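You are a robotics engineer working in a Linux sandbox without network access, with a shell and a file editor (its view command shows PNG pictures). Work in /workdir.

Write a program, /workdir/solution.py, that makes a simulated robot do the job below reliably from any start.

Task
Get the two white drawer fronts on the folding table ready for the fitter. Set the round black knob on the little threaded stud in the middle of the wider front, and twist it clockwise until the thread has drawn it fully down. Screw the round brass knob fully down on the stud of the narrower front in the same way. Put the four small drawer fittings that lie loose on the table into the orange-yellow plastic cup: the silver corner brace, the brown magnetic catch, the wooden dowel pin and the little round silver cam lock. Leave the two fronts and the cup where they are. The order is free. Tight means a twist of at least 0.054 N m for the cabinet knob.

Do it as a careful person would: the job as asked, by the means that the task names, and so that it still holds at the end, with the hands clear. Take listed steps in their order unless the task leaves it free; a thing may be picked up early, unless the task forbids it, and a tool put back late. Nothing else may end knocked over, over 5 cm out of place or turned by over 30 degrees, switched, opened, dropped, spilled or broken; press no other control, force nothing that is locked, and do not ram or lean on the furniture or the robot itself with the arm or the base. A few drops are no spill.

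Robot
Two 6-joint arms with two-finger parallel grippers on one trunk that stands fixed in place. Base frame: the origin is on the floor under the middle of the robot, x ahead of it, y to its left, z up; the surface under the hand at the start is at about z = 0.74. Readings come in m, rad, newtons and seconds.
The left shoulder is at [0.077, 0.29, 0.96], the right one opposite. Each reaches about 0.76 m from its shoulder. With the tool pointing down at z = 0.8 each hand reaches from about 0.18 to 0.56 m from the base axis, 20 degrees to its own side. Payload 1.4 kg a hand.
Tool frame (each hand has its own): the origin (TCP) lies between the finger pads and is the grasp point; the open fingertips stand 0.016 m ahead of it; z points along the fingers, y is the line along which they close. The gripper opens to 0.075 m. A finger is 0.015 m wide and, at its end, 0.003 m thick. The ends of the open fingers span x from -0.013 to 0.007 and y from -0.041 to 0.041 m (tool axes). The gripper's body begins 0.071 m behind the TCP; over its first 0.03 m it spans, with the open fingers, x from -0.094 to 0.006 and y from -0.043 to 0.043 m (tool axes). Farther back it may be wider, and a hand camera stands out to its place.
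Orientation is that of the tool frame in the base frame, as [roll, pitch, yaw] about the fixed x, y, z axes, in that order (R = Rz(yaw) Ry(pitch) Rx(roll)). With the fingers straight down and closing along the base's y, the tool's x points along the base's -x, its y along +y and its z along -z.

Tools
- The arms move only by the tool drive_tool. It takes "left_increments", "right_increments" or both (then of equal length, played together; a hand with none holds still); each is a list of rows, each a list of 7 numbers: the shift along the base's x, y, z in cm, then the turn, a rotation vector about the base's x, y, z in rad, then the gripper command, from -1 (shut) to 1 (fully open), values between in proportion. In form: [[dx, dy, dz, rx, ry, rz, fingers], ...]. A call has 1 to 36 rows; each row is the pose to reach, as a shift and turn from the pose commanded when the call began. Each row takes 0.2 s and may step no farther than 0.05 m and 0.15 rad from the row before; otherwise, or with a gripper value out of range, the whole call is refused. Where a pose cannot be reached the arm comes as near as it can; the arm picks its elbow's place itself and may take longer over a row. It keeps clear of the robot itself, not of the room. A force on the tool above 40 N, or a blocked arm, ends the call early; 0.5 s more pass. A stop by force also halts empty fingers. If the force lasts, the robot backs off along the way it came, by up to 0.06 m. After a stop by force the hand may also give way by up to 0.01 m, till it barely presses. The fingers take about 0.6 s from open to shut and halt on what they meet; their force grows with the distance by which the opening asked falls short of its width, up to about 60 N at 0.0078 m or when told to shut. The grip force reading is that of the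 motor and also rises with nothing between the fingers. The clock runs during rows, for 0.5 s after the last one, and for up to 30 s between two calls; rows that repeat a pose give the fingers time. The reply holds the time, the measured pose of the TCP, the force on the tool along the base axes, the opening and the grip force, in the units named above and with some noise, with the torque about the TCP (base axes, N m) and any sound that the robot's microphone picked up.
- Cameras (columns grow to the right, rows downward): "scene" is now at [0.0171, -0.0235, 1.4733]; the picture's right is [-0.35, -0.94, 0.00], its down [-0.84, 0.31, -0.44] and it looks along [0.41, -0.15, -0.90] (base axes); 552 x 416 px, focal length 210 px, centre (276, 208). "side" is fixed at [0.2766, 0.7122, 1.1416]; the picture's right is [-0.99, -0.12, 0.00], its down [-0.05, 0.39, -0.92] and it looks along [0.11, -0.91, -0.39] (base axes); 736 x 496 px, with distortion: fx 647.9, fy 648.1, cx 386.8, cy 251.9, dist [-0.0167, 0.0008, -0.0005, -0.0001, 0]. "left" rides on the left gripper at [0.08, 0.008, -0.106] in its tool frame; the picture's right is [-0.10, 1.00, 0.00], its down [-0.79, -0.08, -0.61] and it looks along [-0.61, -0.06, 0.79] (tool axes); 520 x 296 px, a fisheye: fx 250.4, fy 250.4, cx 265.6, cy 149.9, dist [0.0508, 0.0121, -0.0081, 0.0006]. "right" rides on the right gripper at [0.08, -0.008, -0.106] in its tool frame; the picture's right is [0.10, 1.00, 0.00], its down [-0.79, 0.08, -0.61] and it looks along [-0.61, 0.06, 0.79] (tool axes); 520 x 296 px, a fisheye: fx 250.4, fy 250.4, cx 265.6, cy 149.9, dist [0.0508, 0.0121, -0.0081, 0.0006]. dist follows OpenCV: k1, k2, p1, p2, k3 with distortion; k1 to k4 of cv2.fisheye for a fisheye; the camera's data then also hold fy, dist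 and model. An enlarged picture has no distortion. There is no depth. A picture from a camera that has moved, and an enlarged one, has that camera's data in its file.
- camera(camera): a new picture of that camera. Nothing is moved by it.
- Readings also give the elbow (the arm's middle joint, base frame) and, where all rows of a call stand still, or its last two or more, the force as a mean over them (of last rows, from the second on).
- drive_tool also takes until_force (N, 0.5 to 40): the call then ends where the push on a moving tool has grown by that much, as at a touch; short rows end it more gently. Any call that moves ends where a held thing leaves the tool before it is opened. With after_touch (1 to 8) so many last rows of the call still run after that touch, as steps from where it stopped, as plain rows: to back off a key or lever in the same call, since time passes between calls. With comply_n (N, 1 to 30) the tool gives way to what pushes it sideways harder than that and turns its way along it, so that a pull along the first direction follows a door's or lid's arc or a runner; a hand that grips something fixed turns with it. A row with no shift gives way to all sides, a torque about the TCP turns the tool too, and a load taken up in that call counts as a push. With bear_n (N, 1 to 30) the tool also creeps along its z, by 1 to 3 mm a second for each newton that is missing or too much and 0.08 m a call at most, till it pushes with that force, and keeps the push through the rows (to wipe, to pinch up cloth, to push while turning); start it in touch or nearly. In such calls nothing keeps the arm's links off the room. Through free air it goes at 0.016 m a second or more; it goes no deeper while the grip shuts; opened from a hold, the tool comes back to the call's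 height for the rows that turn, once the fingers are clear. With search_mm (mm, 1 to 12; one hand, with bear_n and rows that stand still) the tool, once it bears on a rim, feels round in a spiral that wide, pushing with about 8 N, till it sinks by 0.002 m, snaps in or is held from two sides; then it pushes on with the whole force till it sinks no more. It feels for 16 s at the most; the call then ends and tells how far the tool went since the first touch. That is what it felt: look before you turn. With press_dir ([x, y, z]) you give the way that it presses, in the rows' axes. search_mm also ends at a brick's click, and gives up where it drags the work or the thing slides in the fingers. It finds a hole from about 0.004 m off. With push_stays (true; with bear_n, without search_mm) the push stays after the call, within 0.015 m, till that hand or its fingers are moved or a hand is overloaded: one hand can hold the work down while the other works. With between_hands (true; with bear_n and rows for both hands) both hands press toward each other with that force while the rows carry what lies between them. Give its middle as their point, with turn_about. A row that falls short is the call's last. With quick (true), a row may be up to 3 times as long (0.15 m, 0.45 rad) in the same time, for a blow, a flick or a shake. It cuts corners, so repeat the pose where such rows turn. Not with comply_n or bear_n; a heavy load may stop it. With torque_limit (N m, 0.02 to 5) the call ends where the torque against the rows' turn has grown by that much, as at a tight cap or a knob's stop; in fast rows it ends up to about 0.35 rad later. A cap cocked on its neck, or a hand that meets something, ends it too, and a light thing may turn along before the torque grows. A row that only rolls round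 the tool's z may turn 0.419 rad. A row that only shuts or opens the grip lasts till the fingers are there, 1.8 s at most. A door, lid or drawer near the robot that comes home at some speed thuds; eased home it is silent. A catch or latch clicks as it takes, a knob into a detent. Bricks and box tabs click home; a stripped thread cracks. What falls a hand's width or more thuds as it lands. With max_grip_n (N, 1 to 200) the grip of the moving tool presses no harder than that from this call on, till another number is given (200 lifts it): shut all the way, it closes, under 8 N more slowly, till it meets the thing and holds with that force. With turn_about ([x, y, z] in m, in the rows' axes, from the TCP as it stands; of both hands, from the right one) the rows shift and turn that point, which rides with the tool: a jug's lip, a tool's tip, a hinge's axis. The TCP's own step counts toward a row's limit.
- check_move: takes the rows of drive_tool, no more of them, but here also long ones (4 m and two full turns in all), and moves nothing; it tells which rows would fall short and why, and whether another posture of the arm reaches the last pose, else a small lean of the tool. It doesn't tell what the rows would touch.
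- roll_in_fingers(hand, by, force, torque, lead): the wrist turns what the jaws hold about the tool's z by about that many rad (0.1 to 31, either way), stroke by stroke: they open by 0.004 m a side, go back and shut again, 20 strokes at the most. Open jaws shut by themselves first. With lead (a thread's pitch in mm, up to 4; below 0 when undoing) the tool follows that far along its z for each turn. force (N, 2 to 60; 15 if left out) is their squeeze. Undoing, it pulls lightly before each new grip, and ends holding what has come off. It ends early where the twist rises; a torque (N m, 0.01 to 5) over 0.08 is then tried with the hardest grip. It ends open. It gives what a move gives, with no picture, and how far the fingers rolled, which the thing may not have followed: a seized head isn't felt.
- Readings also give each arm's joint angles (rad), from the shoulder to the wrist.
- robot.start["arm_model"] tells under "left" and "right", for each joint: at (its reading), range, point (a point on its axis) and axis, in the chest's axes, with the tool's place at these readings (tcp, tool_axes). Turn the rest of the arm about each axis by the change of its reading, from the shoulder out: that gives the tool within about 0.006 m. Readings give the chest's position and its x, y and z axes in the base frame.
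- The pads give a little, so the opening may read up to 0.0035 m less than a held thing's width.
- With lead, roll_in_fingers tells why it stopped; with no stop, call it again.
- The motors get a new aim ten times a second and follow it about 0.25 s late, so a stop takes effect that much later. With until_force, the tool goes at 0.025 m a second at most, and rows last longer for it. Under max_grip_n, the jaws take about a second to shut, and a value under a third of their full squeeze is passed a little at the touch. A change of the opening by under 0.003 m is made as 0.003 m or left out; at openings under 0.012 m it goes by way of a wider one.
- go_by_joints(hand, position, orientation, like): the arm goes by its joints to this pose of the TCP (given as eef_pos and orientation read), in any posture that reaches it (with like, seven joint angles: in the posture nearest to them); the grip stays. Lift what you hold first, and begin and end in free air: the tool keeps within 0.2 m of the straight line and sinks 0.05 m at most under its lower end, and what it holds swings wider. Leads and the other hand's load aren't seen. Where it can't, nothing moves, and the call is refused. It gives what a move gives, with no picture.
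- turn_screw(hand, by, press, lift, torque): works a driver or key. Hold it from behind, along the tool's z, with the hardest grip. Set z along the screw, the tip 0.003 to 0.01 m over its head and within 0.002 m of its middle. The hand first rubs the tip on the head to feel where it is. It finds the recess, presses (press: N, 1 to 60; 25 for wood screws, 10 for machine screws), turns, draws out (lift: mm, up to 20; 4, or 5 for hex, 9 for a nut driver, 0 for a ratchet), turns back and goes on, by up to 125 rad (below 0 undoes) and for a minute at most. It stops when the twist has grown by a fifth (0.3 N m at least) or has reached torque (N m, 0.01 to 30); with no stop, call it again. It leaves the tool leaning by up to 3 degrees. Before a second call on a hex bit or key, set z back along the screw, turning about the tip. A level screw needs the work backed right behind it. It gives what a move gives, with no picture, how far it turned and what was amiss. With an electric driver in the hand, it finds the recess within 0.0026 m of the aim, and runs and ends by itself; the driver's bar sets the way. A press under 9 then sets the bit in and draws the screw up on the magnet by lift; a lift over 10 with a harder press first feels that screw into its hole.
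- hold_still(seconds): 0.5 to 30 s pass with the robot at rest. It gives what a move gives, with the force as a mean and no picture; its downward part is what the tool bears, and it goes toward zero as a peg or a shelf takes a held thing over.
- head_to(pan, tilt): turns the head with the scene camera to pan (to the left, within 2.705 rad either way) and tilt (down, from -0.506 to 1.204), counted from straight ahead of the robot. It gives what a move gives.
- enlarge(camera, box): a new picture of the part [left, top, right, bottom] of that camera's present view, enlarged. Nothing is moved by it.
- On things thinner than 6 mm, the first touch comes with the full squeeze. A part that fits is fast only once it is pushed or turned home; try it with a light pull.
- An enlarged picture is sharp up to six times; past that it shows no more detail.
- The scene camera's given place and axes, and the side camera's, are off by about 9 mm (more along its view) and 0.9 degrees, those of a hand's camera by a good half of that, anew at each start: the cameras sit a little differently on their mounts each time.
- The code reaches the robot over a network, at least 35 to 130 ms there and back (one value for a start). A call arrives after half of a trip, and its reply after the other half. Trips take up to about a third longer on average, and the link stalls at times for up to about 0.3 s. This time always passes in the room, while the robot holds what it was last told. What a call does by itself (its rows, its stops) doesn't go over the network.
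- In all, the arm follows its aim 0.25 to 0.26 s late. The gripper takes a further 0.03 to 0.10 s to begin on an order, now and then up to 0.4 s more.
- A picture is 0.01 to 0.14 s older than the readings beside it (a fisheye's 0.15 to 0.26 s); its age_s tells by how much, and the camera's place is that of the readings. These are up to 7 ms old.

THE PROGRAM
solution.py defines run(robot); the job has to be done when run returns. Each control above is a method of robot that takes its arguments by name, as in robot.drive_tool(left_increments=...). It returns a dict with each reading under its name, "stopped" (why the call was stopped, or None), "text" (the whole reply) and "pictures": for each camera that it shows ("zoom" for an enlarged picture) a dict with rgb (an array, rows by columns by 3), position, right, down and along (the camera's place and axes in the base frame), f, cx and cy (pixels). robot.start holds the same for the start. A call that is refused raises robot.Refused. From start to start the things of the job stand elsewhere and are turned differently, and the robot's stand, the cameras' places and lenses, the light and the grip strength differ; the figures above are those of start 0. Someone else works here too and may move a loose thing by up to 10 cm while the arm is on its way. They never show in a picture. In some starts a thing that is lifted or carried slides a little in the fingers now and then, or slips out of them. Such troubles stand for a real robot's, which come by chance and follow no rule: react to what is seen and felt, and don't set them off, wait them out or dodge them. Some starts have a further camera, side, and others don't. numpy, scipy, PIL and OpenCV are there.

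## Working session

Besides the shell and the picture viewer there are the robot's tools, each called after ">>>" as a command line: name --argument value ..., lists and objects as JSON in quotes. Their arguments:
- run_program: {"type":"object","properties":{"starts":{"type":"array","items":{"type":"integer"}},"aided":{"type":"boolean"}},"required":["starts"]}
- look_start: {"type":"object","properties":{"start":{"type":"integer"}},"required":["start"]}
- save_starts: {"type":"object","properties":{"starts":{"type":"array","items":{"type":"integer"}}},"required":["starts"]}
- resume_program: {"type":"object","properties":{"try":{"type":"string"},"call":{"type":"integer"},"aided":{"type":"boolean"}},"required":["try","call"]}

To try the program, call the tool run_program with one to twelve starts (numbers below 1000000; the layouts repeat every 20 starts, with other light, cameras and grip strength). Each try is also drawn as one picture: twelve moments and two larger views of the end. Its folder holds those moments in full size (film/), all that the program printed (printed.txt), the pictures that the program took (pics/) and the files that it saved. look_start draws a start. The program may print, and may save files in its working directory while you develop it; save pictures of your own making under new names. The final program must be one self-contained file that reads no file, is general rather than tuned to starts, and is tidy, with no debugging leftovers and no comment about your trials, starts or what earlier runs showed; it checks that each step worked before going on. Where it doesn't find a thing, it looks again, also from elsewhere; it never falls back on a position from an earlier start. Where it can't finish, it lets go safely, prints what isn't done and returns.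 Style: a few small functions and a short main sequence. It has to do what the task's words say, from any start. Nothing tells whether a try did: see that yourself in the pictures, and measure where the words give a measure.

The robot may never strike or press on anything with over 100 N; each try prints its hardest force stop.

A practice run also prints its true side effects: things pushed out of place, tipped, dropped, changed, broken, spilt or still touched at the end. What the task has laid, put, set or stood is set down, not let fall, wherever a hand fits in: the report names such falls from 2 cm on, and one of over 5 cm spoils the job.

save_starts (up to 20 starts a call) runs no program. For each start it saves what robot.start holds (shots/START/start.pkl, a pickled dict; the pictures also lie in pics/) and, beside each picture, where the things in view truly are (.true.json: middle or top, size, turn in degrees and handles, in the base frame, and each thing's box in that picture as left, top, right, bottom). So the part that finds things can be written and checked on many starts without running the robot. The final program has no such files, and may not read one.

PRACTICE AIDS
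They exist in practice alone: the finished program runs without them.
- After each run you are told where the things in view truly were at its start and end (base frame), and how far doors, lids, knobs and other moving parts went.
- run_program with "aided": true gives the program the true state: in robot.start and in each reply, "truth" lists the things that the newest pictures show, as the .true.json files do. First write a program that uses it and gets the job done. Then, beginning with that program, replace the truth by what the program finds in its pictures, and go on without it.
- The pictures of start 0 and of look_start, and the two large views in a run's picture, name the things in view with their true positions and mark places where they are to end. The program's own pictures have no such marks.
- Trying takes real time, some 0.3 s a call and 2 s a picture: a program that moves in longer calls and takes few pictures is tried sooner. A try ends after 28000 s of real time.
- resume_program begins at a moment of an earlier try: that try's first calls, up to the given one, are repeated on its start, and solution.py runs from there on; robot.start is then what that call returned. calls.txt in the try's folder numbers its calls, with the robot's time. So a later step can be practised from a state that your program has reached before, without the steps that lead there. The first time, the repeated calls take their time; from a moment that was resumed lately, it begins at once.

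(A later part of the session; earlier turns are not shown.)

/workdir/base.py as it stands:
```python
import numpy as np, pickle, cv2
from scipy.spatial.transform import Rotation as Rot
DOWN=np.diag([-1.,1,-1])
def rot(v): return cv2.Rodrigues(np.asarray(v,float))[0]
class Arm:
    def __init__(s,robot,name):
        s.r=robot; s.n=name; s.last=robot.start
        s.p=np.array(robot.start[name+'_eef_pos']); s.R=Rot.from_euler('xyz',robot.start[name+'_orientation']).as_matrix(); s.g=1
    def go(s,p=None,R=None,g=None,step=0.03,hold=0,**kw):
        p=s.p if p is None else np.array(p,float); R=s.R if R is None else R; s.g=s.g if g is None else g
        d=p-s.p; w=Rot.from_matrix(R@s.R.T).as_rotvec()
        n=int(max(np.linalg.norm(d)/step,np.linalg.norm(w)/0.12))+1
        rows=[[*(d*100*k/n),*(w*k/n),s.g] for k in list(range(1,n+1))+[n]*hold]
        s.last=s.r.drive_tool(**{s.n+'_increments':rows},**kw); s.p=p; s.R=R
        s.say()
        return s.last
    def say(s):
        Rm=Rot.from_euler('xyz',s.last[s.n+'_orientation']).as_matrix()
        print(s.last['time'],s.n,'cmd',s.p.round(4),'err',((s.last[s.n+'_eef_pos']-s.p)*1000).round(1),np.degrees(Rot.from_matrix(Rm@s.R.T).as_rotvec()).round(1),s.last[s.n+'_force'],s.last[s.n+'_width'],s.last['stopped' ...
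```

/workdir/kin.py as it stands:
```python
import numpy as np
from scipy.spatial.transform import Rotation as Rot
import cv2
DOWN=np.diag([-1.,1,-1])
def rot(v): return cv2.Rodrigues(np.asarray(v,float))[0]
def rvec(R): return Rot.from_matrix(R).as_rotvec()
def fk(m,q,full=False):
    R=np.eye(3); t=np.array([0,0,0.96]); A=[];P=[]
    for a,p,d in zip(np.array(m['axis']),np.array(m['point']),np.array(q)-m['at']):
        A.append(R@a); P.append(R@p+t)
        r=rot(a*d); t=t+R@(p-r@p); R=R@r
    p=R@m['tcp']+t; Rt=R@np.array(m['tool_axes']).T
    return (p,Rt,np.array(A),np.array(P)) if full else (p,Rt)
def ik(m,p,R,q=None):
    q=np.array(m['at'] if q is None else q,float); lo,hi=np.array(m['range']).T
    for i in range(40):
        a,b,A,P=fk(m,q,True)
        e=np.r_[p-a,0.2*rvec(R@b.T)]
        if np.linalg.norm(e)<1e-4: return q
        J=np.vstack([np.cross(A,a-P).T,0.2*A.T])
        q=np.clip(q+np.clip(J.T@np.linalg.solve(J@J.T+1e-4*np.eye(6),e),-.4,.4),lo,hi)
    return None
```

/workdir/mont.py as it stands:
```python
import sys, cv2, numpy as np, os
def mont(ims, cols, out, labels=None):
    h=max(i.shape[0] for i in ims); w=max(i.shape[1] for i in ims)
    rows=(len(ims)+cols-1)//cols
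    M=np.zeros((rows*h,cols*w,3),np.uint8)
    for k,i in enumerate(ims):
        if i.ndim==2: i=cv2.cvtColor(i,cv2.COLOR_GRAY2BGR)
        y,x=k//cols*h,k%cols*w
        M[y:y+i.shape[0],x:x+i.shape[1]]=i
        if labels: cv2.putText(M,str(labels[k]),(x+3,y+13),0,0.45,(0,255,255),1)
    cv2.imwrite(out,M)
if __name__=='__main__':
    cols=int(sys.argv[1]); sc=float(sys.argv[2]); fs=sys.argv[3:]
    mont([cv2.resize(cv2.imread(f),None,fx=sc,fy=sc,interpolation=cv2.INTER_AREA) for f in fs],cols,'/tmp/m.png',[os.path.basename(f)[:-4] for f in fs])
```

```bash
cd /workdir; ls runs/003_start2/pics/*zoom.png | head -12; cd runs/003_start2/pics; fs=($(ls *zoom.png)); python3 /workdir/mont.py 4 0.8 ${fs[1]} ${fs[2]} ${fs[3]} ${fs[7]} ${fs[13]} ${fs[14]} ${fs[16]} ${fs[17]}; cat ${fs[1]%png}json
```

```text
runs/003_start2/pics/006_zoom.png
runs/003_start2/pics/010_zoom.png
runs/003_start2/pics/014_zoom.png
runs/003_start2/pics/019_zoom.png
runs/003_start2/pics/024_zoom.png
runs/003_start2/pics/028_zoom.png
runs/003_start2/pics/034_zoom.png
runs/003_start2/pics/039_zoom.png
runs/003_start2/pics/044_zoom.png
runs/003_start2/pics/048_zoom.png
runs/003_start2/pics/053_zoom.png
runs/003_start2/pics/058_zoom.png
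{"position": [0.3284, -0.1691, 1.068], "right": [-0.0999, 0.995, 0.0107], "down": [0.7826, 0.072, 0.6184], "along": [0.6145, 0.0701, -0.7858], "f": 270.7, "cx": 271.2, "cy": 316.3, "age_s": 0.19}
```

View /tmp/m.png

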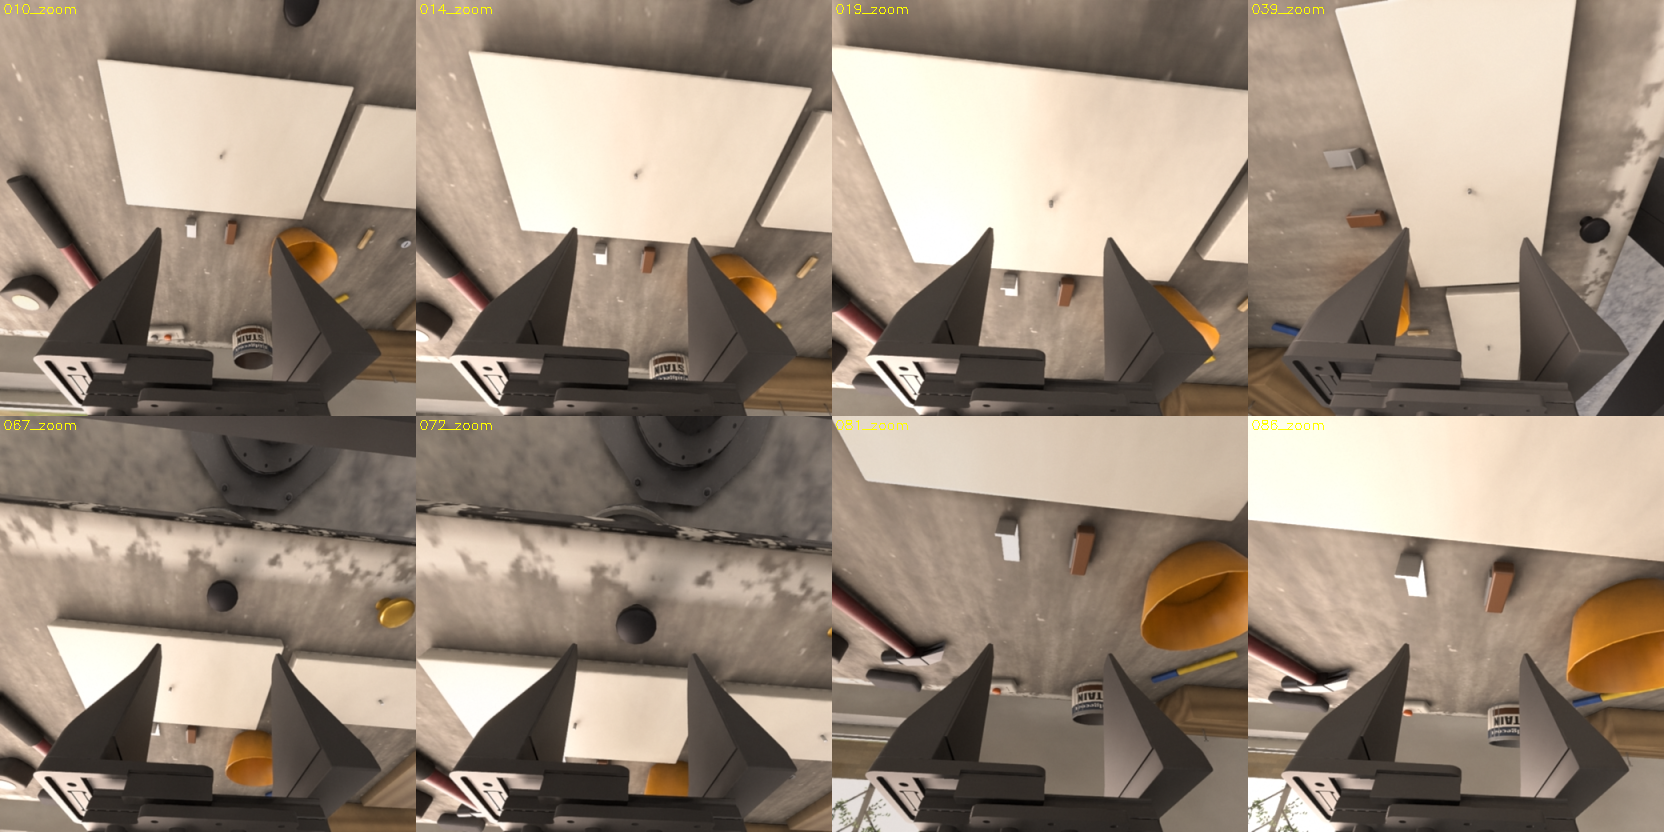

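```bash
cd /workdir
cat > fit1.py <<'E'
import pickle,sys,numpy as np,cv2
from kin import *
from scipy.optimize import least_squares
from scipy.ndimage import map_coordinates, gaussian_filter1d
from mont import mont
def cam(p): return np.array(p['position']), Rot.from_matrix(np.array([p['right'],p['down'],p['along']]).T).as_matrix()
def proj(p,c,R,X):
    v=(X-c)@R; return v[:,:2]/v[:,2:]*p['f']+[p['cx']-.5,p['cy']-.5]
def rects(off):
    return [np.array([[x-a,y-.14,.7588],[x+a,y-.14,.7588],[x+a,y+.14,.7588],[x-a,y+.14,.7588]])+off for x,y,a in((.41,-.16,.085),(.4,.14,.06))]
def fit(p,RS,hand=True):
    g=np.log(p['rgb'].astype(np.float32).min(2)+10)
    c0,R0=cam(p); X=[];N=[]
    for r in RS:
        for a,b in zip(r,np.roll(r,-1,0)):
            n=np.cross(b-a,[0,0,1]); n/=np.linalg.norm(n)
            for t in np.linspace(.04,.96,int(np.linalg.norm(b-a)/.005)): X.append(a+t*(b-a)); N.append(n)
    X=np.array(X);N=np.array(N);T=np.cross([0,0,1],N); x=np.zeros(6)
    for w in (30,20,10,5,3,3):
        c,R=c0+x[:3],rot(x[3:])@R0
        u=proj(p,c,R,X); t=proj(p,c,R,X+T*1e-3)-u; t/=np.linalg.norm(t,axis=1)[:,None]
        n=np.c_[t[:,1],-t[:,0]]; n*=np.sign(((proj(p,c,R,X+N*1e-3)-u)*n).sum(1))[:,None]
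        s=np.arange(-w-3,w+3.01,.25); P=u[:,None]+s[None,:,None]*n[:,None]
        v=map_coordinates(g,[P[...,1],P[...,0]],order=1,mode='nearest'); e=np.exp(v); d=-gaussian_filter1d(e,3,axis=1,order=1)*4*(e/e.max(1)[:,None])**1
        k=d[:,12:-12].argmax(1)+12; i=np.arange(len(k))
        ok=(d[i,k]>3)&(u>3).all(1)&(u<np.array(g.shape[::-1])-4).all(1)
        if hand: ok&=(u[:,1]<280)|((abs(u[:,0]-272)<65)&(u[:,1]<420))
        q=P[i,k]
        f=lambda x:np.r_[((proj(p,c0+x[:3],rot(x[3:])@R0,X[ok])-q[ok])*n[ok]).sum(1),x[:3]/.03,x[3:]/.15]
        r=least_squares(f,x,loss='cauchy',f_scale=max(w/6,.5),x_scale=[.01]*3+[.05]*3); x=r.x
    im=p['rgb'][...,::-1].copy()
    for a in proj(p,c0+x[:3],rot(x[3:])@R0,X[ok]): cv2.circle(im,tuple(a.round().astype(int)),0,(0,0,255))
    sd=np.sqrt(np.diag(np.linalg.inv(r.jac.T@r.jac)))
    return c0+x[:3],rot(x[3:])@R0,x,np.median(abs(r.fun)),(abs(r.fun)<1).sum(),sd,im
if __name__=='__main__':
  np.set_printoptions(suppress=True,linewidth=200,precision=1,floatmode='fixed',sign='+')
  for s in sys.argv[1:]:
    M,log=pickle.load(open(f'runs/003_start{s}/log.pkl','rb')); ims=[];out=[]
    for n,o,p,off in log:
        if 'model' in p: continue
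        c,R,x,res,cnt,sd,im=fit(p,rects(off),o is not None); ims.append(im)
        if o is None: print(n,x[:3]*1000,np.degrees(x[3:]),round(res,2),cnt); continue
        c0,R0=cam(p); tcp=np.array(o[n+'_eef_pos']); e=c+rot(x[3:])@(tcp-c0)-tcp
        out.append((n,o,c,R,c0,R0,sd))
        if s==sys.argv[1]: print(n[0],(tcp*100),'tcp',e*1000,'rot',np.degrees(x[3:]),round(res,2),cnt,round(np.degrees(sd[3:].max()),2))
    pickle.dump((M,out),open(f'/tmp/fit{s}.pkl','wb'))
    mont([cv2.resize(i,None,fx=.75,fy=.75,interpolation=cv2.INTER_AREA) for i in ims[1:21]],5,'/tmp/m.png')
E
python3 fit1.py 0 2 7
```

```text
scene [-16.0  -4.3  -3.5] [-1.0 -1.7 +0.2] 0.23 322
scene [-10.6  -2.0  -1.8] [-1.1 -1.3 +0.1] 0.25 346
r [+41.0 -15.9 +96.3] tcp [-5.7 -4.1 +8.8] rot [-0.9 +2.9 -1.2] 0.03 251 0.32
r [+41.2 -15.8 +88.6] tcp [-5.0 -1.9 +9.2] rot [-1.6 +3.4 -1.1] 0.21 172 0.65
r [+41.3 -15.8 +82.6] tcp [-4.9 -3.4 +9.3] rot [-1.3 +3.3 -1.0] 0.01 136 0.52
r [+40.7 -16.1 +87.4] tcp [-4.4 -1.2 +8.5] rot [-1.6 +3.2 -1.1] 0.04 160 0.59
r [+41.1 -16.1 +88.1] tcp [-5.0 -9.0 +9.1] rot [-1.0 +3.0 -1.2] 0.01 153 0.25
r [+40.9 -15.8 +87.5] tcp [-3.6 +1.4 +7.9] rot [-1.1 +3.4 -0.9] 0.24 177 0.23
r [+41.0 -16.1 +87.7] tcp [ -2.1 -12.7  +7.6] rot [-1.4 +3.3 -1.2] 0.22 180 0.32
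r [+41.1 -15.9 +88.1] tcp [-5.5 -0.9 +8.8] rot [-1.7 +3.2 -0.9] 0.06 166 0.62
r [+41.1  -8.0 +88.4] tcp [-3.3 -6.7 +7.7] rot [-1.9 +2.9 -1.2] 0.24 187 0.34
r [+40.9 -15.8 +87.7] tcp [-5.2 -0.8 +8.6] rot [-1.7 +3.3 -0.9] 0.11 163 0.56
r [+40.9 -23.8 +87.6] tcp [-5.6 +0.6 +9.3] rot [-0.3 +3.4 -0.9] 0.01 116 0.76
r [+41.1 -15.9 +87.9] tcp [-4.2 -2.2 +9.0] rot [-1.6 +3.2 -1.2] 0.23 167 0.6
r [+26.9  -9.9 +87.8] tcp [+195.8  -20.7 +157.8] rot [ -2.2 +56.8  +0.3] 0.2 110 2.81
r [+27.1  -9.8 +81.6] tcp [ -7.9 +58.9  +3.8] rot [-17.4  -0.5 -13.5] 0.04 53 3.72
r [+40.9 -15.9 +88.3] tcp [-4.8 -0.1 +8.8] rot [-1.8 +3.1 -0.9] 0.22 169 0.64
r [+52.8 -15.9 +88.4] tcp [-10.6  -4.5  +0.7] rot [+0.0 +3.0 -0.4] 0.01 76 2.7
r [+53.1 -15.7 +82.7] tcp [-7.2 -0.3 -6.2] rot [+0.2 +1.4 -0.3] 0.0 61 8.02
r [+41.1 -16.2 +87.6] tcp [-4.2 -2.0 +8.4] rot [-1.8 +3.3 -1.2] 0.01 162 0.63
r [+40.9 -16.0 +87.6] tcp [-5.9 -3.5 +8.4] rot [-0.8 +3.5 -0.9] 0.02 215 0.24
r [+41.0 -16.0 +88.2] tcp [-3.0 -2.9 +8.7] rot [-1.4 +3.0 -1.2] 0.01 135 0.48
l [+40.1 +14.1 +96.1] tcp [+7.0 +4.4 -1.2] rot [+1.7 -0.4 -2.0] 0.23 202 0.4
l [+40.3 +13.9 +88.5] tcp [+8.6 +3.6 -1.0] rot [+2.0 +0.2 -2.0] 0.25 173 0.36
l [+40.1 +14.0 +82.3] tcp [+9.3 +3.7 -1.0] rot [+1.9 +0.6 -1.9] 0.02 124 0.47
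l [+39.8 +14.1 +87.4] tcp [+9.3 +3.3 -1.7] rot [+1.9 +0.2 -2.0] 0.15 162 0.37
l [+39.8 +13.9 +87.6] tcp [+4.6 +5.5 -1.8] rot [+2.3 +0.2 -2.2] 0.23 178 0.3
l [+40.1 +14.1 +88.2] tcp [+7.4 +0.1 -0.1] rot [+1.7 -0.4 -1.9] 0.01 139 0.47
l [+40.0 +14.2 +87.7] tcp [+4.9 -1.8 +0.6] rot [+1.6 +0.3 -1.9] 0.2 166 0.61
l [+40.0 +14.0 +87.9] tcp [+8.1 +2.1 -1.4] rot [+2.0 +0.2 -2.3] 0.23 161 0.36
l [+39.9 +22.0 +87.8] tcp [+8.5 +2.3 -0.9] rot [+1.6 +0.8 -2.2] 0.01 112 1.02
l [+39.9 +14.1 +88.1] tcp [+9.6 +3.4 -1.2] rot [+2.1 +0.3 -2.0] 0.24 165 0.37
l [+39.9  +6.2 +88.2] tcp [+11.0  +6.1  -1.2] rot [+1.7 +0.5 -2.1] 0.21 151 0.59
l [+39.9 +14.0 +87.6] tcp [+8.6 +2.4 -1.7] rot [+2.0 +0.3 -2.1] 0.21 162 0.38
l [+26.8  +8.1 +87.8] tcp [+6.3 +4.3 -3.0] rot [+2.2 -1.4 -1.9] 0.17 101 0.94
l [+27.0  +7.8 +81.7] tcp [+5.9 +4.8 +0.6] rot [+2.2 -0.7 -1.7] 0.04 62 2.99
l [+40.0 +13.8 +88.3] tcp [+8.9 +2.0 -1.3] rot [+1.9 +0.3 -2.2] 0.23 164 0.37
l [+52.0 +14.0 +88.6] tcp [+9.0 -7.6 -3.8] rot [+0.7 +1.4 -2.0] 0.02 51 7.17
l [+52.0 +13.8 +82.6] tcp [+4.8 -3.4 +3.1] rot [+0.6 -0.9 -2.1] 0.02 51 8.58
l [+40.1 +14.4 +87.6] tcp [+9.0 +4.1 -1.6] rot [+2.1 +0.2 -2.0] 0.22 163 0.38
l [+40.0 +14.2 +88.1] tcp [+10.7  +3.0  +0.3] rot [+1.8 +0.5 -2.0] 0.01 131 0.49
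l [+39.9 +14.0 +87.6] tcp [+7.5 +1.6 -2.9] rot [+2.2 +0.0 -2.2] 0.27 167 0.88
scene [-35.1  -2.7  -7.0] [-0.0 -1.3 -0.3] 0.0 345
scene [-24.0  -1.4  -1.9] [-0.1 -0.5 -0.3] 0.24 346
scene [-14.0  -9.6  +7.9] [-0.4 -1.9 -0.1] 0.01 346
scene [-16.9 -14.2  +6.2] [-0.2 -2.1 +0.2] 0.24 338
```

```bash
cd /workdir; python3 - <<'E'
import re
s=open('fit1.py').read()
s=s.replace("q=P[i,k]","dk=.5*(d[i,k-1]-d[i,k+1])/np.minimum(d[i,k-1]-2*d[i,k]+d[i,k+1],-1e-6); q=P[i,k]+(np.clip(dk,-1,1)*.25)[:,None]*n")
s=s.replace("sd=np.sqrt(np.diag(np.linalg.inv(r.jac.T@r.jac)))","sd=np.sqrt(np.diag(np.linalg.inv(r.jac.T@r.jac))); fit.H=r.jac.T@r.jac")
s=s.replace("out.append((n,o,c,R,c0,R0,sd))","out.append((n,o,c,R,c0,R0,sd,fit.H))").replace("if s==sys.argv[1]: print","if 0: print")
open('fit1.py','w').write(s)
E
python3 fit1.py 0 2 7; cat > fit2.py <<'E'
import pickle,sys,numpy as np
from kin import *
np.set_printoptions(suppress=True,linewidth=200,precision=1,floatmode='fixed',sign='+')
for s in (0,2,7):
  M,out=pickle.load(open(f'/tmp/fit{s}.pkl','rb'))
  for arm in ('right','left'):
    rows=[];prev=np.zeros(7);sg=np.zeros(7)
    for n,o,c,R,c0,R0,sd,H in out:
        if n!=arm: continue
        q=np.array(o[n+'_joint angles']); sg=np.where(abs(q-prev)>.02,np.sign(q-prev),sg); prev=q
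        x=np.r_[c-c0,rvec(R@R0.T)]
        if np.degrees(np.linalg.norm(x[3:]))>10: continue
        p,Rt,A,P=fk(M[n],q,True); k=[0,1,3,4,5,6]
        J=np.vstack([np.cross(A,c0-P).T,A.T])[:,k]
        Cm=np.kron(np.eye(2),Rt)
        g2=np.cross(P[6]-P[1],[0,0,-1])@A[1]; g3=np.cross(P[6]-P[3],[0,0,-1])@A[3]; g4=np.cross(P[6]-P[4],[0,0,-1])@A[4]
        rows.append((np.c_[J,Cm,J[:,1]*g2,J[:,2]*g3,J[:,3]*g4,J*sg[k],np.eye(6)],x,np.linalg.cholesky(H).T,p-c0,sd))
    pri=np.r_[[.04]*6,[.004]*3,[.007]*3,[.05]*3,[.005]*6,[.005]*3,[.01]*3]
    for name,cols in (('off+cam',range(12)),('+sag',range(15)),('+lash',range(21)),('+base',range(27))):
        cols=list(cols)
        A=np.vstack([W@B[:,cols] for B,x,W,_,_ in rows]+[np.diag(10/pri[cols])]); b=np.r_[np.concatenate([W@x for B,x,W,_,_ in rows]),np.zeros(len(cols))]
        th=np.linalg.lstsq(A,b,rcond=None)[0]
        E=np.array([np.r_[(e[:3]+np.cross(e[3:],l))*1000,np.degrees(e[3:])] for B,x,W,l,sd in rows if np.degrees(sd[3:].max())<1 for e in [x-B[:,cols]@th]])
        print(s,arm[0],name.ljust(8),'rms',np.sqrt((E**2).mean(0)),'chi',round(np.linalg.norm(A@th-b)),'off',np.degrees(th[:6]),'cam',th[6:9]*1000,np.degrees(th[9:12]),np.degrees(th[12:15]),np.degrees(th[15:21])*10 if name=='+lash' else th[21:]*1000)
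E
python3 fit2.py
```

```text
scene [-15.0  -5.5  -2.9] [-1.0 -1.6 +0.3] 0.15 322
scene [-10.3  -1.3  -1.8] [-1.2 -1.3 +0.1] 0.19 346
scene [-33.6  -3.3  -6.2] [+0.0 -1.2 -0.2] 0.09 345
scene [-23.5  -2.1  -1.6] [-0.1 -0.4 -0.3] 0.15 346
scene [-13.3  -9.8  +8.2] [-0.3 -1.9 -0.1] 0.07 346
scene [-16.8 -14.7  +6.4] [-0.1 -2.1 +0.2] 0.16 344
0 r off+cam  rms [+2.3 +2.1 +0.6 +0.4 +0.8 +0.1] chi 84 off [-0.2 +1.7 -2.1 +2.9 +1.0 +0.9] cam [ +3.7  +0.9 -10.0] [-0.4 +0.4 -0.0] [] []
0 r +sag     rms [+2.9 +2.1 +0.6 +0.4 +1.1 +0.1] chi 81 off [-0.2 +0.3 -2.1 +2.7 +0.9 +0.9] cam [+3.0 +1.2 -7.4] [-0.3 +0.5 -0.0] [+1.2 +3.1 +2.6] []
0 r +lash    rms [+1.9 +1.7 +0.5 +0.4 +0.7 +0.1] chi 57 off [-0.4 +0.6 -2.6 +3.4 +0.5 +0.6] cam [+3.2 +1.7 -6.9] [-0.1 +0.4 -0.0] [+1.7 +1.5 +1.7] [-2.1 -0.3 +0.1 -0.7 -0.1 -0.8]
0 r +base    rms [+0.6 +1.7 +0.3 +0.4 +0.2 +0.0] chi 44 off [-0.3 -0.1 -0.9 +3.4 -0.0 +1.0] cam [+3.7 +1.2 -6.2] [-0.0 +0.2 +0.0] [+1.6 +2.0 +1.5] [+9.7 -0.1 +1.4 +0.7 -7.3 +3.5]
0 l off+cam  rms [+1.4 +2.2 +0.7 +0.3 +0.4 +0.2] chi 62 off [+0.7 +0.6 -0.1 +0.2 +1.8 -1.4] cam [-10.3  +1.6  -3.0] [+0.1 +0.3 -0.0] [] []
0 l +sag     rms [+1.4 +2.1 +0.5 +0.4 +0.5 +0.2] chi 58 off [+0.6 +0.9 -0.6 +0.2 +1.8 -1.5] cam [-9.7 +1.4 -1.3] [+0.1 +0.2 +0.0] [-1.8 +3.1 +2.6] []
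0 l +lash    rms [+1.3 +1.3 +0.5 +0.3 +0.4 +0.1] chi 43 off [+0.6 +1.3 -0.9 +0.7 +1.8 -1.5] cam [-8.8 +0.7 -0.9] [+0.1 +0.1 +0.0] [-1.6 +1.3 +1.6] [-1.7 -0.3 -0.1 -0.4 -0.3 -0.5]
0 l +base    rms [+1.3 +1.2 +0.5 +0.3 +0.4 +0.1] chi 40 off [+0.7 +0.3 -0.2 +0.9 +1.6 -1.2] cam [-7.7 +0.9 -1.3] [+0.0 -0.1 +0.0] [-0.8 +0.9 +0.9] [+3.8 +0.5 -3.0 +0.9 +0.6 -4.2]
2 r off+cam  rms [+1.1 +1.6 +0.4 +0.4 +0.4 +0.1] chi 45 off [+0.8 -0.5 +1.3 -1.7 +2.2 +1.5] cam [+1.7 -1.5 -1.4] [-0.0 -0.1 +0.1] [] []
2 r +sag     rms [+0.8 +1.7 +0.4 +0.4 +0.3 +0.1] chi 43 off [+0.8 -0.7 +1.1 -1.8 +2.2 +1.4] cam [+1.6 -1.4 -0.4] [+0.0 -0.1 +0.1] [-0.3 +1.9 +1.3] []
2 r +lash    rms [+0.9 +1.7 +0.4 +0.5 +0.4 +0.1] chi 30 off [+0.7 -0.6 +1.0 -1.5 +2.1 +1.3] cam [+1.9 -1.1 +0.3] [+0.1 -0.2 +0.1] [-0.2 +1.1 +0.9] [-1.1 -0.1 -0.0 -0.2 -0.6 +0.2]
2 r +base    rms [+0.6 +1.8 +0.4 +0.5 +0.2 +0.1] chi 29 off [+0.7 -0.6 +0.8 -1.2 +2.1 +1.3] cam [+1.6 -1.1 -0.2] [+0.1 -0.1 +0.1] [-0.4 +0.8 +0.8] [-1.2 -0.2 -1.8 +0.1 -3.0 +0.1]
2 l off+cam  rms [+3.5 +3.0 +0.8 +0.6 +1.4 +0.2] chi 95 off [+0.2 +1.2 -1.6 +2.8 +2.2 -3.5] cam [-4.1 -0.7 -6.9] [+0.2 +0.5 +0.1] [] []
2 l +sag     rms [+3.9 +3.8 +0.7 +0.9 +1.6 +0.2] chi 92 off [-0.0 +1.1 -2.3 +2.6 +1.9 -3.8] cam [-4.2 -1.0 -4.8] [+0.1 +0.5 +0.1] [-1.5 +4.9 +3.7] []
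2 l +lash    rms [+2.9 +2.9 +0.7 +0.8 +1.3 +0.2] chi 67 off [-0.0 +1.4 -2.9 +3.6 +1.7 -3.8] cam [-3.6 -1.7 -4.5] [-0.0 +0.3 +0.1] [-0.2 +2.2 +1.8] [-2.8 -0.6 +0.7 +0.3 -0.1 -1.0]
2 l +base    rms [+1.3 +1.5 +0.6 +0.4 +0.5 +0.1] chi 52 off [+0.0 +0.3 -1.2 +4.2 +1.5 -3.3] cam [-2.7 -0.7 -5.0] [-0.1 +0.0 +0.1] [+0.9 +1.9 +1.0] [+11.6  -4.2  -0.3  -1.7  -5.0  -5.3]
7 r off+cam  rms [+0.6 +2.4 +0.3 +0.4 +0.2 +0.1] chi 66 off [+0.3 +1.1 -1.2 +1.5 +0.7 +1.3] cam [-1.9 +0.2 +3.6] [-0.3 +0.7 +0.0] [] []
7 r +sag     rms [+0.8 +2.3 +0.3 +0.4 +0.3 +0.1] chi 64 off [+0.3 +1.9 -1.7 +1.5 +0.7 +1.4] cam [-1.3 +0.2 +3.8] [-0.3 +0.6 +0.0] [-2.3 +2.3 +1.4] []
7 r +lash    rms [+0.6 +1.6 +0.2 +0.3 +0.2 +0.1] chi 52 off [+0.2 +2.0 -1.8 +1.7 +0.5 +1.2] cam [-1.1 +0.3 +4.0] [-0.2 +0.5 +0.0] [-2.0 +1.8 +1.3] [-1.9 -0.4 -0.1 -0.3 -0.9 -0.7]
7 r +base    rms [+0.5 +1.2 +0.3 +0.3 +0.1 +0.1] chi 43 off [+0.1 +0.4 -0.3 +1.9 +0.5 +1.4] cam [+0.0 +0.3 +3.6] [-0.2 +0.4 +0.0] [-0.9 +1.2 +0.5] [+7.5 +0.1 -2.5 +2.7 -0.9 +4.9]
7 l off+cam  rms [+1.9 +2.7 +0.6 +0.7 +0.7 +0.1] chi 76 off [-0.7 +1.1 -0.5 +1.0 +0.6 -1.3] cam [-8.5 -2.6 -3.7] [+0.3 +0.6 +0.1] [] []
7 l +sag     rms [+2.0 +3.0 +0.5 +0.8 +0.9 +0.1] chi 72 off [-0.8 +1.2 -1.5 +1.1 +0.5 -1.4] cam [-8.1 -2.7 -0.9] [+0.2 +0.5 +0.1] [-1.2 +4.5 +3.0] []
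7 l +lash    rms [+1.6 +2.0 +0.5 +0.6 +0.7 +0.1] chi 53 off [-0.8 +1.8 -2.0 +2.0 +0.4 -1.3] cam [-7.7 -3.2 -0.6] [+0.1 +0.4 +0.1] [-0.8 +1.7 +1.9] [-1.4 -0.7 -0.4 -1.0 +0.1 -0.7]
7 l +base    rms [+1.3 +1.8 +0.5 +0.5 +0.4 +0.1] chi 45 off [-0.4 +0.8 -1.0 +2.1 +0.0 -0.5] cam [-6.2 -2.3 -0.9] [+0.1 +0.0 +0.1] [+0.1 +1.2 +0.9] [+7.4 +0.8 -1.5 +3.2 +2.6 -7.0]
```

```bash
cd /workdir
mkdir -p src; cat > src/a_core.py <<'E'
"""Put four drawer fittings into the cup and screw two knobs onto their drawer fronts."""
import cv2
import numpy as np
from scipy import ndimage
from scipy.optimize import least_squares
from scipy.spatial.transform import Rotation

TABLE = 0.74
FACE = TABLE + 0.019                       # top of a drawer front
FRONT_SIZES = {"wide front": (0.28, 0.17), "narrow front": (0.28, 0.12)}
UP = np.array([0.0, 0.0, 1.0])
DOWN = np.diag([-1.0, 1.0, -1.0])          # tool axes with the fingers straight down
FULL_OPENING = 0.075
TIP = np.array([0.006, 0.0, 0.016])        # the fingertips' corner on the camera's side (tool frame)
WIDE_BOX = [80, 0, 440, 230]               # parts of a hand camera's view
NEAR_BOX = [176, 30, 356, 210]


class Trouble(Exception):
    """A step did not work."""


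# ---------------------------------------------------------------- geometry

def turn(vector):
    return Rotation.from_rotvec(vector).as_matrix()


def turn_vector(matrix):
    return Rotation.from_matrix(matrix).as_rotvec()


def norm(vectors):
    return np.linalg.norm(vectors, axis=-1)


def unit(vectors):
    return vectors / norm(vectors)[..., None]


def at_height(point, z):
    return np.array([point[0], point[1], z])


def twist_about(pivot, point):
    """Shift and turn at a point for small turns about the base axes through a pivot."""
    return np.vstack([np.cross(np.eye(3), point - pivot).T, np.eye(3)])


class View:
    """An enlarged (pinhole) picture with the pose of its camera."""

    def __init__(self, picture):
        self.rgb = picture["rgb"].astype(np.float32)
        self.free = np.ones(self.rgb.shape[:2], np.uint8)      # not hidden by the hand
        self.f = picture["f"]
        self.centre = np.array([picture["cx"], picture["cy"]]) - 0.5
        self.place = np.array(picture["position"], float)
        self.axes = turn(turn_vector(np.column_stack([picture[k] for k in ("right", "down", "along")])))

    def nudge(self, twist):
        self.place, self.axes = self.place + twist[:3], turn(twist[3:]) @ self.axes

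    def pixels(self, points, twist=np.zeros(6)):
        local = (points - self.place - twist[:3]) @ turn(twist[3:]) @ self.axes
        return local[..., :2] / np.maximum(local[..., 2:], 1e-3) * self.f + self.centre

    def on_level(self, pixels, z):
        rays = np.insert((np.asarray(pixels) - self.centre) / self.f, 2, 1.0, axis=-1) @ self.axes.T
        return self.place + rays * (z - self.place[2]) / rays[..., 2:]


def sample(image, pixels):
    return ndimage.map_coordinates(image, [pixels[..., 1], pixels[..., 0]], order=1, output=np.float32)


def peak_offsets(response, offsets):
    """Where each row of a response peaks, to a fraction of a step, and how high."""
    rows, k = np.arange(len(response)), response[:, 1:-1].argmax(1) + 1
    before, top, after = (response[rows, k + i] for i in (-1, 0, 1))
    fraction = np.clip(0.5 * (before - after) / np.minimum(before - 2 * top + after, -1e-9), -1, 1)
    return offsets[k] + fraction * (offsets[1] - offsets[0]), top


# ---------------------------------------------------------------- the fronts as landmarks

class Front:
    """The top face of a drawer front."""

    def __init__(self, middle, yaw, size):
        self.middle, self.yaw, self.size = at_height(middle, FACE), yaw, np.array(size)

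    def rim(self):
        """Points along the four edges, and the edges' directions (anticlockwise)."""
        corners = np.array([[-1, -1, 0], [1, -1, 0], [1, 1, 0], [-1, 1, 0]]) * np.append(self.size / 2, 0)
        corners = corners @ turn(self.yaw * UP).T + self.middle
        sides = np.roll(corners, -1, 0) - corners
        points = corners[:, None] + np.linspace(0.04, 0.96, 40)[:, None] * sides[:, None]
        return points.reshape(-1, 3), np.repeat(unit(sides), 40, 0)


def white_edges(view, points, directions, reach, twist):
    """Where the white face ends near these rim points: pixels, outward normals and which were seen."""
    pixels = view.pixels(points, twist)
    along = unit(view.pixels(points + 1e-3 * directions, twist) - pixels)
    normals = np.column_stack([-along[:, 1], along[:, 0]])
    offsets = np.arange(-reach - 3, reach + 3.1, 0.5)
    lines = pixels[:, None] + offsets[:, None] * normals[:, None]
    white = sample(view.rgb.min(2), lines)
    free = ndimage.minimum_filter1d(sample(view.free, lines), 13, axis=1) > 0.99
    drop = -ndimage.gaussian_filter1d(white, 1.6, axis=1, order=1) * free
    shifts, heights = peak_offsets((drop * white / (white.max(1)[:, None] + 1) ** 2)[:, 5:-5], offsets[5:-5])
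    return pixels + shifts[:, None] * normals, normals, (heights > 0.012) & free[:, len(offsets) // 2]


def fit_camera(view, front):
    """The twist that sets the camera right against a front, and its covariance."""
    points, directions = front.rim()
    spread, twist = np.repeat([0.03, 0.08], 3), np.zeros(6)
    for reach in (36, 24, 12, 6, 3, 3):
        edges, normals, seen = white_edges(view, points, directions, reach, twist)

        def misfit(trial):
            return np.append(((view.pixels(points, trial) - edges) * normals).sum(1)[seen], trial / spread)
        fit = least_squares(misfit, twist, loss="cauchy", f_scale=reach / 6, x_scale=spread)
        twist = fit.x
    in_sight = (sample(view.free, view.pixels(points, twist)) > 0.99).sum()
    if (abs(fit.fun[:-6]) < 1.2).sum() < max(0.65 * in_sight, 20):
        raise Trouble("the front's edges are not where they were")
    return twist, np.linalg.inv(fit.jac.T @ fit.jac + np.diag(spread ** -2.0))


def fingertip_pixels(view, expected):
    """The two dark fingertips against a white front, near where they are expected."""
    grey, tips = view.rgb.mean(2), []
    across = unit(expected[1] - expected[0])
    ahead = np.array([across[1], -across[0]])
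    steps = np.arange(-60, 60, 0.25)
    for guess in expected:
        grid = guess + steps[:, None, None] * ahead + steps[None, :, None] * across
        patch = sample(grey, np.clip(grid, 0, len(grey) - 1))
        dark, light = np.percentile(patch, [3, 75])
        labels, _ = ndimage.label(patch < (dark + light) / 2)
        if dark > 0.6 * light or not labels[0].any():
            raise Trouble("the fingertips do not stand out")
        finger = labels == np.bincount(labels[0][labels[0] > 0]).argmax()
        end = np.nonzero(finger.any(1))[0].max()
        if not 30 < end < len(steps) - 5 or finger[end - 24].sum() > 120:
            raise Trouble("the fingertips do not stand out")
        tips.append(guess + steps[end] * ahead + steps[finger[end - 24]].mean() * across)
    return np.array(tips)


E
cat > src/b_arm.py <<'E'
# ---------------------------------------------------------------- an arm

class Arm:
    """One arm. Poses are true ones: the readings plus the errors learnt from the hand camera."""

    def __init__(self, robot, side):
        self.robot, self.side, self.reading = robot, side, robot.start
        self.model = {key: np.array(value, float) for key, value in robot.start["arm_model"][side].items()}
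        self.chest = np.array(robot.start["chest position"])
        self.foot = self.chest + self.model["point"][0]
        self.outward = np.sign(self.foot[1])
        self.opening = FULL_OPENING
        self.mount = np.zeros(3)           # shift of the camera on the hand (tool frame)
        self.errors = np.zeros(16)         # joint offsets, shift and turn of the foot, turn of the camera
        self.doubt = np.diag(np.repeat([0.025, 0.04, 0.02, 0.006, 0.005], [4, 3, 3, 3, 3]) ** 2)

    def read(self, name):
        return np.array(self.reading[f"{self.side}_{name}"], float)

    def kinematics(self, angles):
        """Tool position, tool axes and Jacobian at these joint angles."""
        axes, origin, hinges, pivots = np.eye(3), self.chest, [], []
        for hinge, pivot, change in zip(self.model["axis"], self.model["point"], angles - self.model["at"]):
            hinges.append(axes @ hinge)
            pivots.append(axes @ pivot + origin)
            axes = axes @ cv2.Rodrigues(hinge * change)[0]
            origin = pivots[-1] - axes @ pivot
        tcp = axes @ self.model["tcp"] + origin
        return tcp, axes @ self.model["tool_axes"].T, np.hstack([np.cross(hinges, tcp - pivots), hinges]).T

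    def error_map(self, point, camera=False, angles=None):
        """How the errors shift and turn a point of the hand."""
        tcp, axes, jacobian = self.kinematics(self.read("joint angles") if angles is None else angles)
        jacobian[:3] += np.cross(jacobian[3:].T, point - tcp).T
        return np.hstack([jacobian, np.eye(6, 3), twist_about(self.foot, point),
                          camera * twist_about(tcp + axes @ TIP, point)])

    def pose(self):
        tcp = self.read("eef_pos")
        twist = self.error_map(tcp) @ self.errors
        return tcp + twist[:3], turn(twist[3:]) @ Rotation.from_euler("xyz", self.read("orientation")).as_matrix()

    def angles_for(self, tcp, axes):
        """Joint angles that reach a pose with room to spare, or None."""
        spare = np.array([0.1, 0.1, 0.0, 0.42, 0.05, 0.1, 0.08])
        low, high = self.model["range"][:, 0] + spare, self.model["range"][:, 1] - spare
        angles, weights = self.model["at"], np.repeat([1.0, 0.2], 3)
        for _ in range(20):
            at, now, jacobian = self.kinematics(angles)
            twist = self.error_map(at, angles=angles) @ self.errors
            miss = (np.append(tcp - at, turn_vector(axes @ now.T)) - twist) * weights
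            if norm(miss) < 3e-4:
                return angles
            jacobian *= weights[:, None]
            step = jacobian.T @ np.linalg.solve(jacobian @ jacobian.T + 1e-4 * np.eye(6), miss)
            angles = np.clip(angles + np.clip(step, -0.5, 0.5), low, high)
        return None

    def drive(self, twists, **options):
        """Play shifts and turns, counted from the present aim, at the present opening."""
        grip = 2 * self.opening / FULL_OPENING - 1
        rows = [[*map(float, twist * np.repeat([100, 1], 3)), float(grip)] for twist in twists]
        self.reading = self.robot.drive_tool(**{f"{self.side}_increments": rows}, **options)
        return self.reading["stopped"]

    def way_to(self, tcp, axes=None):
        at, now = self.pose()
        return np.append(tcp - at, np.zeros(3) if axes is None else turn_vector(axes @ now.T))

    def move(self, tcp, axes=None, stride=0.03, **options):
        """Go straight to a pose; the joints' friction leaves the hand a few millimetres short."""
        way = self.way_to(tcp, axes)
        count = min(int(max(norm(way[:3]) / stride, norm(way[3:]) / 0.13)) + 1, 35)
        return self.drive([way * min(k / count, 1) for k in range(1, count + 2)], **options)

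    def settle(self, tcp, axes, within=0.0005):
        """Reach a pose exactly, each joint arriving the way it turns when the hand sinks."""
        self.move(tcp + 0.004 * UP, axes)
        jacobian = self.kinematics(self.read("joint angles"))[2]
        rising = np.linalg.pinv(jacobian)[:, 2]
        back = jacobian @ (np.where(rising < -0.15, -1, 1) * [0.012, 0.028, 0, 0.022, 0.02, 0.016, 0.016])
        for _ in range(5):
            way = self.way_to(tcp, axes)
            self.drive([way + share * back for share in (0.6, 1, 1, 0.6, 0.3, 0.1, 0, 0)])
            way = self.way_to(tcp, axes)
            if norm(way[:3]) < within and norm(way[3:]) < 12 * within:
                break

    def grip(self, opening, **options):
        self.opening = opening
        self.drive([np.zeros(6)] * 3, **options)
        return float(self.read("width"))

    def look(self, box=WIDE_BOX):
        """A picture from the hand camera, with its true pose and the hand masked out."""
        view = View(self.robot.enlarge(camera=self.side, box=box)["pictures"]["zoom"])
        tcp, axes = self.pose()
        view.nudge(self.error_map(view.place, camera=True) @ self.errors + np.append(axes @ self.mount, [0, 0, 0]))
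        half = self.read("width") / 2
        finger = np.array([[x, half + y, z] for xs, ys, z in (((0.009, -0.014), (-0.002, 0.006), 0.018),
                                                              ((0.012, -0.1), (-0.004, 0.036), -0.066))
                           for x in xs for y in ys])
        body = np.array([[x, y, z] for x in (0.015, -0.1) for y in (-0.08, 0.08) for z in (-0.06, -0.12)])
        for solid in (finger, finger * [1, -1, 1], body):
            cv2.fillConvexPoly(view.free, cv2.convexHull(view.pixels(tcp + solid @ axes.T).astype(np.int32)), 0)
        return view

    def learn_mount(self):
        """Find the camera's place on the hand from the open fingertips, seen against a front."""
        view = self.look(NEAR_BOX)
        tcp, axes = self.pose()
        tips = tcp + (TIP + np.outer([-1, 1], [0, self.read("width") / 2 + 0.0014, 0])) @ axes.T
        seen = fingertip_pixels(view, view.pixels(tips))
        fit = least_squares(lambda shift: (view.pixels(tips - shift) - seen).ravel(), np.zeros(3), x_scale=0.001)
        if norm(fit.x) > 0.02 or abs(fit.fun).max() > 5:
            raise Trouble("the fingertips are not where they should be")
        self.mount = self.mount + axes.T @ fit.x

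    def learn_errors(self, front):
        """Look at a front and update the errors by it (a Kalman step). Gives the view, set right."""
        view = self.look()
        twist, noise = fit_camera(view, front)
        effect = self.error_map(view.place, camera=True)
        play = 0.003 ** 2 * effect[:, :7] @ effect[:, :7].T + np.diag(np.repeat([0.0004, 0.002], 3) ** 2)
        gain = self.doubt @ effect.T @ np.linalg.inv(effect @ self.doubt @ effect.T + noise + play)
        self.errors = self.errors + gain @ twist
        self.doubt = self.doubt - gain @ effect @ self.doubt
        view.nudge(twist)
        return view

    def facing(self, point, swing=0.0, lean=0.0):
        """Tool axes at a point: swung from the arm's own direction, with the fingers leaning ahead."""
        bearing = np.arctan2(point[1] - self.foot[1], point[0] - self.foot[0])
        return turn((bearing + swing) * UP) @ turn([0, -lean, 0]) @ DOWN

    def park(self):
        """Go up and aside, out of the head camera's view of the table."""
        tcp, axes = self.pose()
        if tcp[2] < TABLE + 0.12:
            self.move(at_height(tcp + 0.06 * (self.foot - tcp), TABLE + 0.14))
        rest = at_height(self.foot + [0.19, 0.17 * self.outward, 0], TABLE + 0.24)
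        self.move(rest, DOWN, stride=0.045)


E
cat > src/dev_log.py <<'E'
import pickle, time
np.set_printoptions(suppress=True,linewidth=200,precision=4)
_F=open('dev.txt','w')
def log(*a): print(*a,file=_F,flush=True)
def mm(v): return (np.asarray(v)*1000).round(1)
def dg(v): return np.degrees(v).round(1)
class Spy:
    def __init__(s,r):
        s.r=r; s.start=r.start; s.Refused=r.Refused; s.truth={}; s.n=0; s.note(r.start)
    def note(s,o):
        s.seen=o.get('truth') or []
        for t in s.seen: s.truth[t['name']]=t
    def __getattr__(s,k):
        def f(**kw):
            o=getattr(s.r,k)(**kw); s.n+=1; s.note(o)
            if o.get('stopped'): log('   #',s.n,k,'STOP',o['stopped'])
            extra={a:b for a,b in o.items() if not a.startswith(('left','right','chest','head')) and a not in('stopped','text','time','truth','pictures','taken') and k!='enlarge'}
            if extra: log('   #',s.n,k,extra)
            return o
        return f
def tell(robot,near,tag=''):
    log(tag,'#',robot.n,[(t['name'][:6],t['centre'],t['yaw'],t['tilt'],t['foot_top_z'][0]) for t in robot.seen if norm(np.array(t['centre'][:2])-near[:2])<0.04])
def state(arm,tag):
    p,R=arm.pose(); log(tag,'#',arm.robot.n,'t',arm.reading['time'],'tcp',mm(p),'z',dg(R[:2,2]),'j6',arm.read('joint angles')[6],'F',arm.read('force'),'T',arm.read('wrist_torque'),'w',arm.read('width'),arm.read('gripper_force'))
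E
cat > src/dev_knob.py <<'E'
def run(robot):
    robot=Spy(robot); T=robot.truth
    off=np.array(T['deep drawer front']['centre'])-[0.41,-0.16,0.749]
    L,R=Arm(robot,'left'),Arm(robot,'right'); L.move(np.array([0.1,0.5,0.98]),L.facing([0.1,0.5])); arm=R
    front=Front(T['deep drawer front']['centre'],np.pi/2,(0.28,0.17)); knob=np.array([0.27,-0.10,0.74])+off
    m=front.middle
    arm.move(m+[-0.03,0,0.055],DOWN); arm.learn_mount(); log('mount',mm(arm.mount))
    for d,sw,lean in (([0,0,0.17],0,0),([0,0,0.11],0.9,0),([0,0,0.11],-0.9,0),([-0.02,0,0.16],0,0.4),([0,0,0.08],0,0)):
        arm.move(m+d,arm.facing(m,sw,lean)); p0,R0=arm.pose(); arm.learn_errors(front); p1,R1=arm.pose(); log('learn',mm(p1-p0),dg(turn_vector(R1@R0.T)))
    log(dg(arm.errors[:7]),mm(arm.errors[7:10]),dg(arm.errors[10:]))
    A=arm.facing(knob); arm.settle(knob+0.06*UP,A); state(arm,'over knob'); v=arm.look(NEAR_BOX)
    log('knob px',v.pixels(knob+0.023*UP))
    arm.settle(knob+0.03*UP,A); state(arm,'at knob');  v=arm.look(NEAR_BOX); log('knob px',v.pixels(knob+0.023*UP))
    arm.grip(0,max_grip_n=20); state(arm,'gripped'); arm.look(NEAR_BOX); tell(robot,knob)
    arm.move(knob+0.09*UP); arm.look(NEAR_BOX); tell(robot,knob);state(arm,'lifted')
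    A=arm.facing(m); goal=m+0.045*UP; arm.move(m+0.07*UP,A)
    for i in range(2):
        arm.settle(goal,A); state(arm,'over stud'); v=arm.look(NEAR_BOX); tell(robot,m); log('stud px',v.pixels(m))
        k=[t for t in robot.seen if 'knob' in t['name'] and t['centre'][2]>0.77][0]
        goal=goal+at_height(m-k['centre'],0)
    arm.settle(goal,A); arm.look(NEAR_BOX); tell(robot,m)
    def side():
        sv=View(robot.start['pictures']['side']); u=sv.pixels(m+0.02*UP); robot.enlarge(camera='side',box=[int(u[0]-61),int(u[1]-41),int(u[0]+61),int(u[1]+41)]); tell(robot,m)
    side()
    for i in range(7):
        arm.drive([np.array([0,0,-0.002,0,0,0])]*2); state(arm,'down')
    side()
    arm.drive([np.zeros(6)]*8,bear_n=4); state(arm,'bear'); side()
    for i in range(4):
        arm.reading=robot.roll_in_fingers(hand=arm.side,by=6.3,force=15,lead=1.0); state(arm,'roll'); side()
        if i==0: log(arm.reading['text'][-500:])
    pickle.dump((arm.mount,arm.errors,arm.doubt),open('cal.pkl','wb'))
E
cat src/a_core.py src/b_arm.py src/dev_log.py src/dev_knob.py > solution.py
```

```text
(no output)
```

>>> run_program --starts '[0]' --aided true

```text
start 0: the program ran to its end; ended at 268 s after 70 calls; force stops 0; side effects: front knob1 is still touched; picture: runs/004_start0/film.png
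truly, at the start (base frame, m): deep drawer front middle [0.41, -0.16, 0.749], turned 90.0 degrees; small drawer front middle [0.4, 0.14, 0.749], turned 90.0 degrees; corner brace middle [0.54, -0.2, 0.746], turned 0.0 degrees; parts cup middle [0.56, -0.01, 0.77], turned 0.0 degrees; magnetic catch middle [0.54, -0.13, 0.746], turned 0.0 degrees; dowel pin middle [0.53, 0.11, 0.745], turned 0.0 degrees; cam lock middle [0.53, 0.18, 0.746], turned 0.0 degrees; cabinet knob middle [0.27, 0.08, 0.754], turned 0.0 degrees; cabinet knob middle [0.27, -0.1, 0.754], turned 0.0 degrees
truly, at the end (base frame, m): deep drawer front middle [0.425, -0.16, 0.749], turned 91.0 degrees; small drawer front middle [0.4, 0.14, 0.749], turned 90.0 degrees; corner brace middle [0.54, -0.2, 0.746], turned 0.0 degrees; parts cup middle [0.56, -0.01, 0.77], turned 0.0 degrees; magnetic catch middle [0.54, -0.13, 0.746], turned 0.0 degrees; dowel pin middle [0.53, 0.11, 0.745], turned 0.0 degrees; cam lock middle [0.53, 0.18, 0.746], turned 0.0 degrees; cabinet knob middle [0.425, -0.16, 0.781], turned -122.0 degrees; cabinet knob middle [0.27, 0.08, 0.754], turned 0.0 degrees; claw hammer middle [0.62, -0.416, 0.754], turned 12.0 degrees; marker middle [0.741, 0.111, 0.746], turned -35.0 degrees
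```

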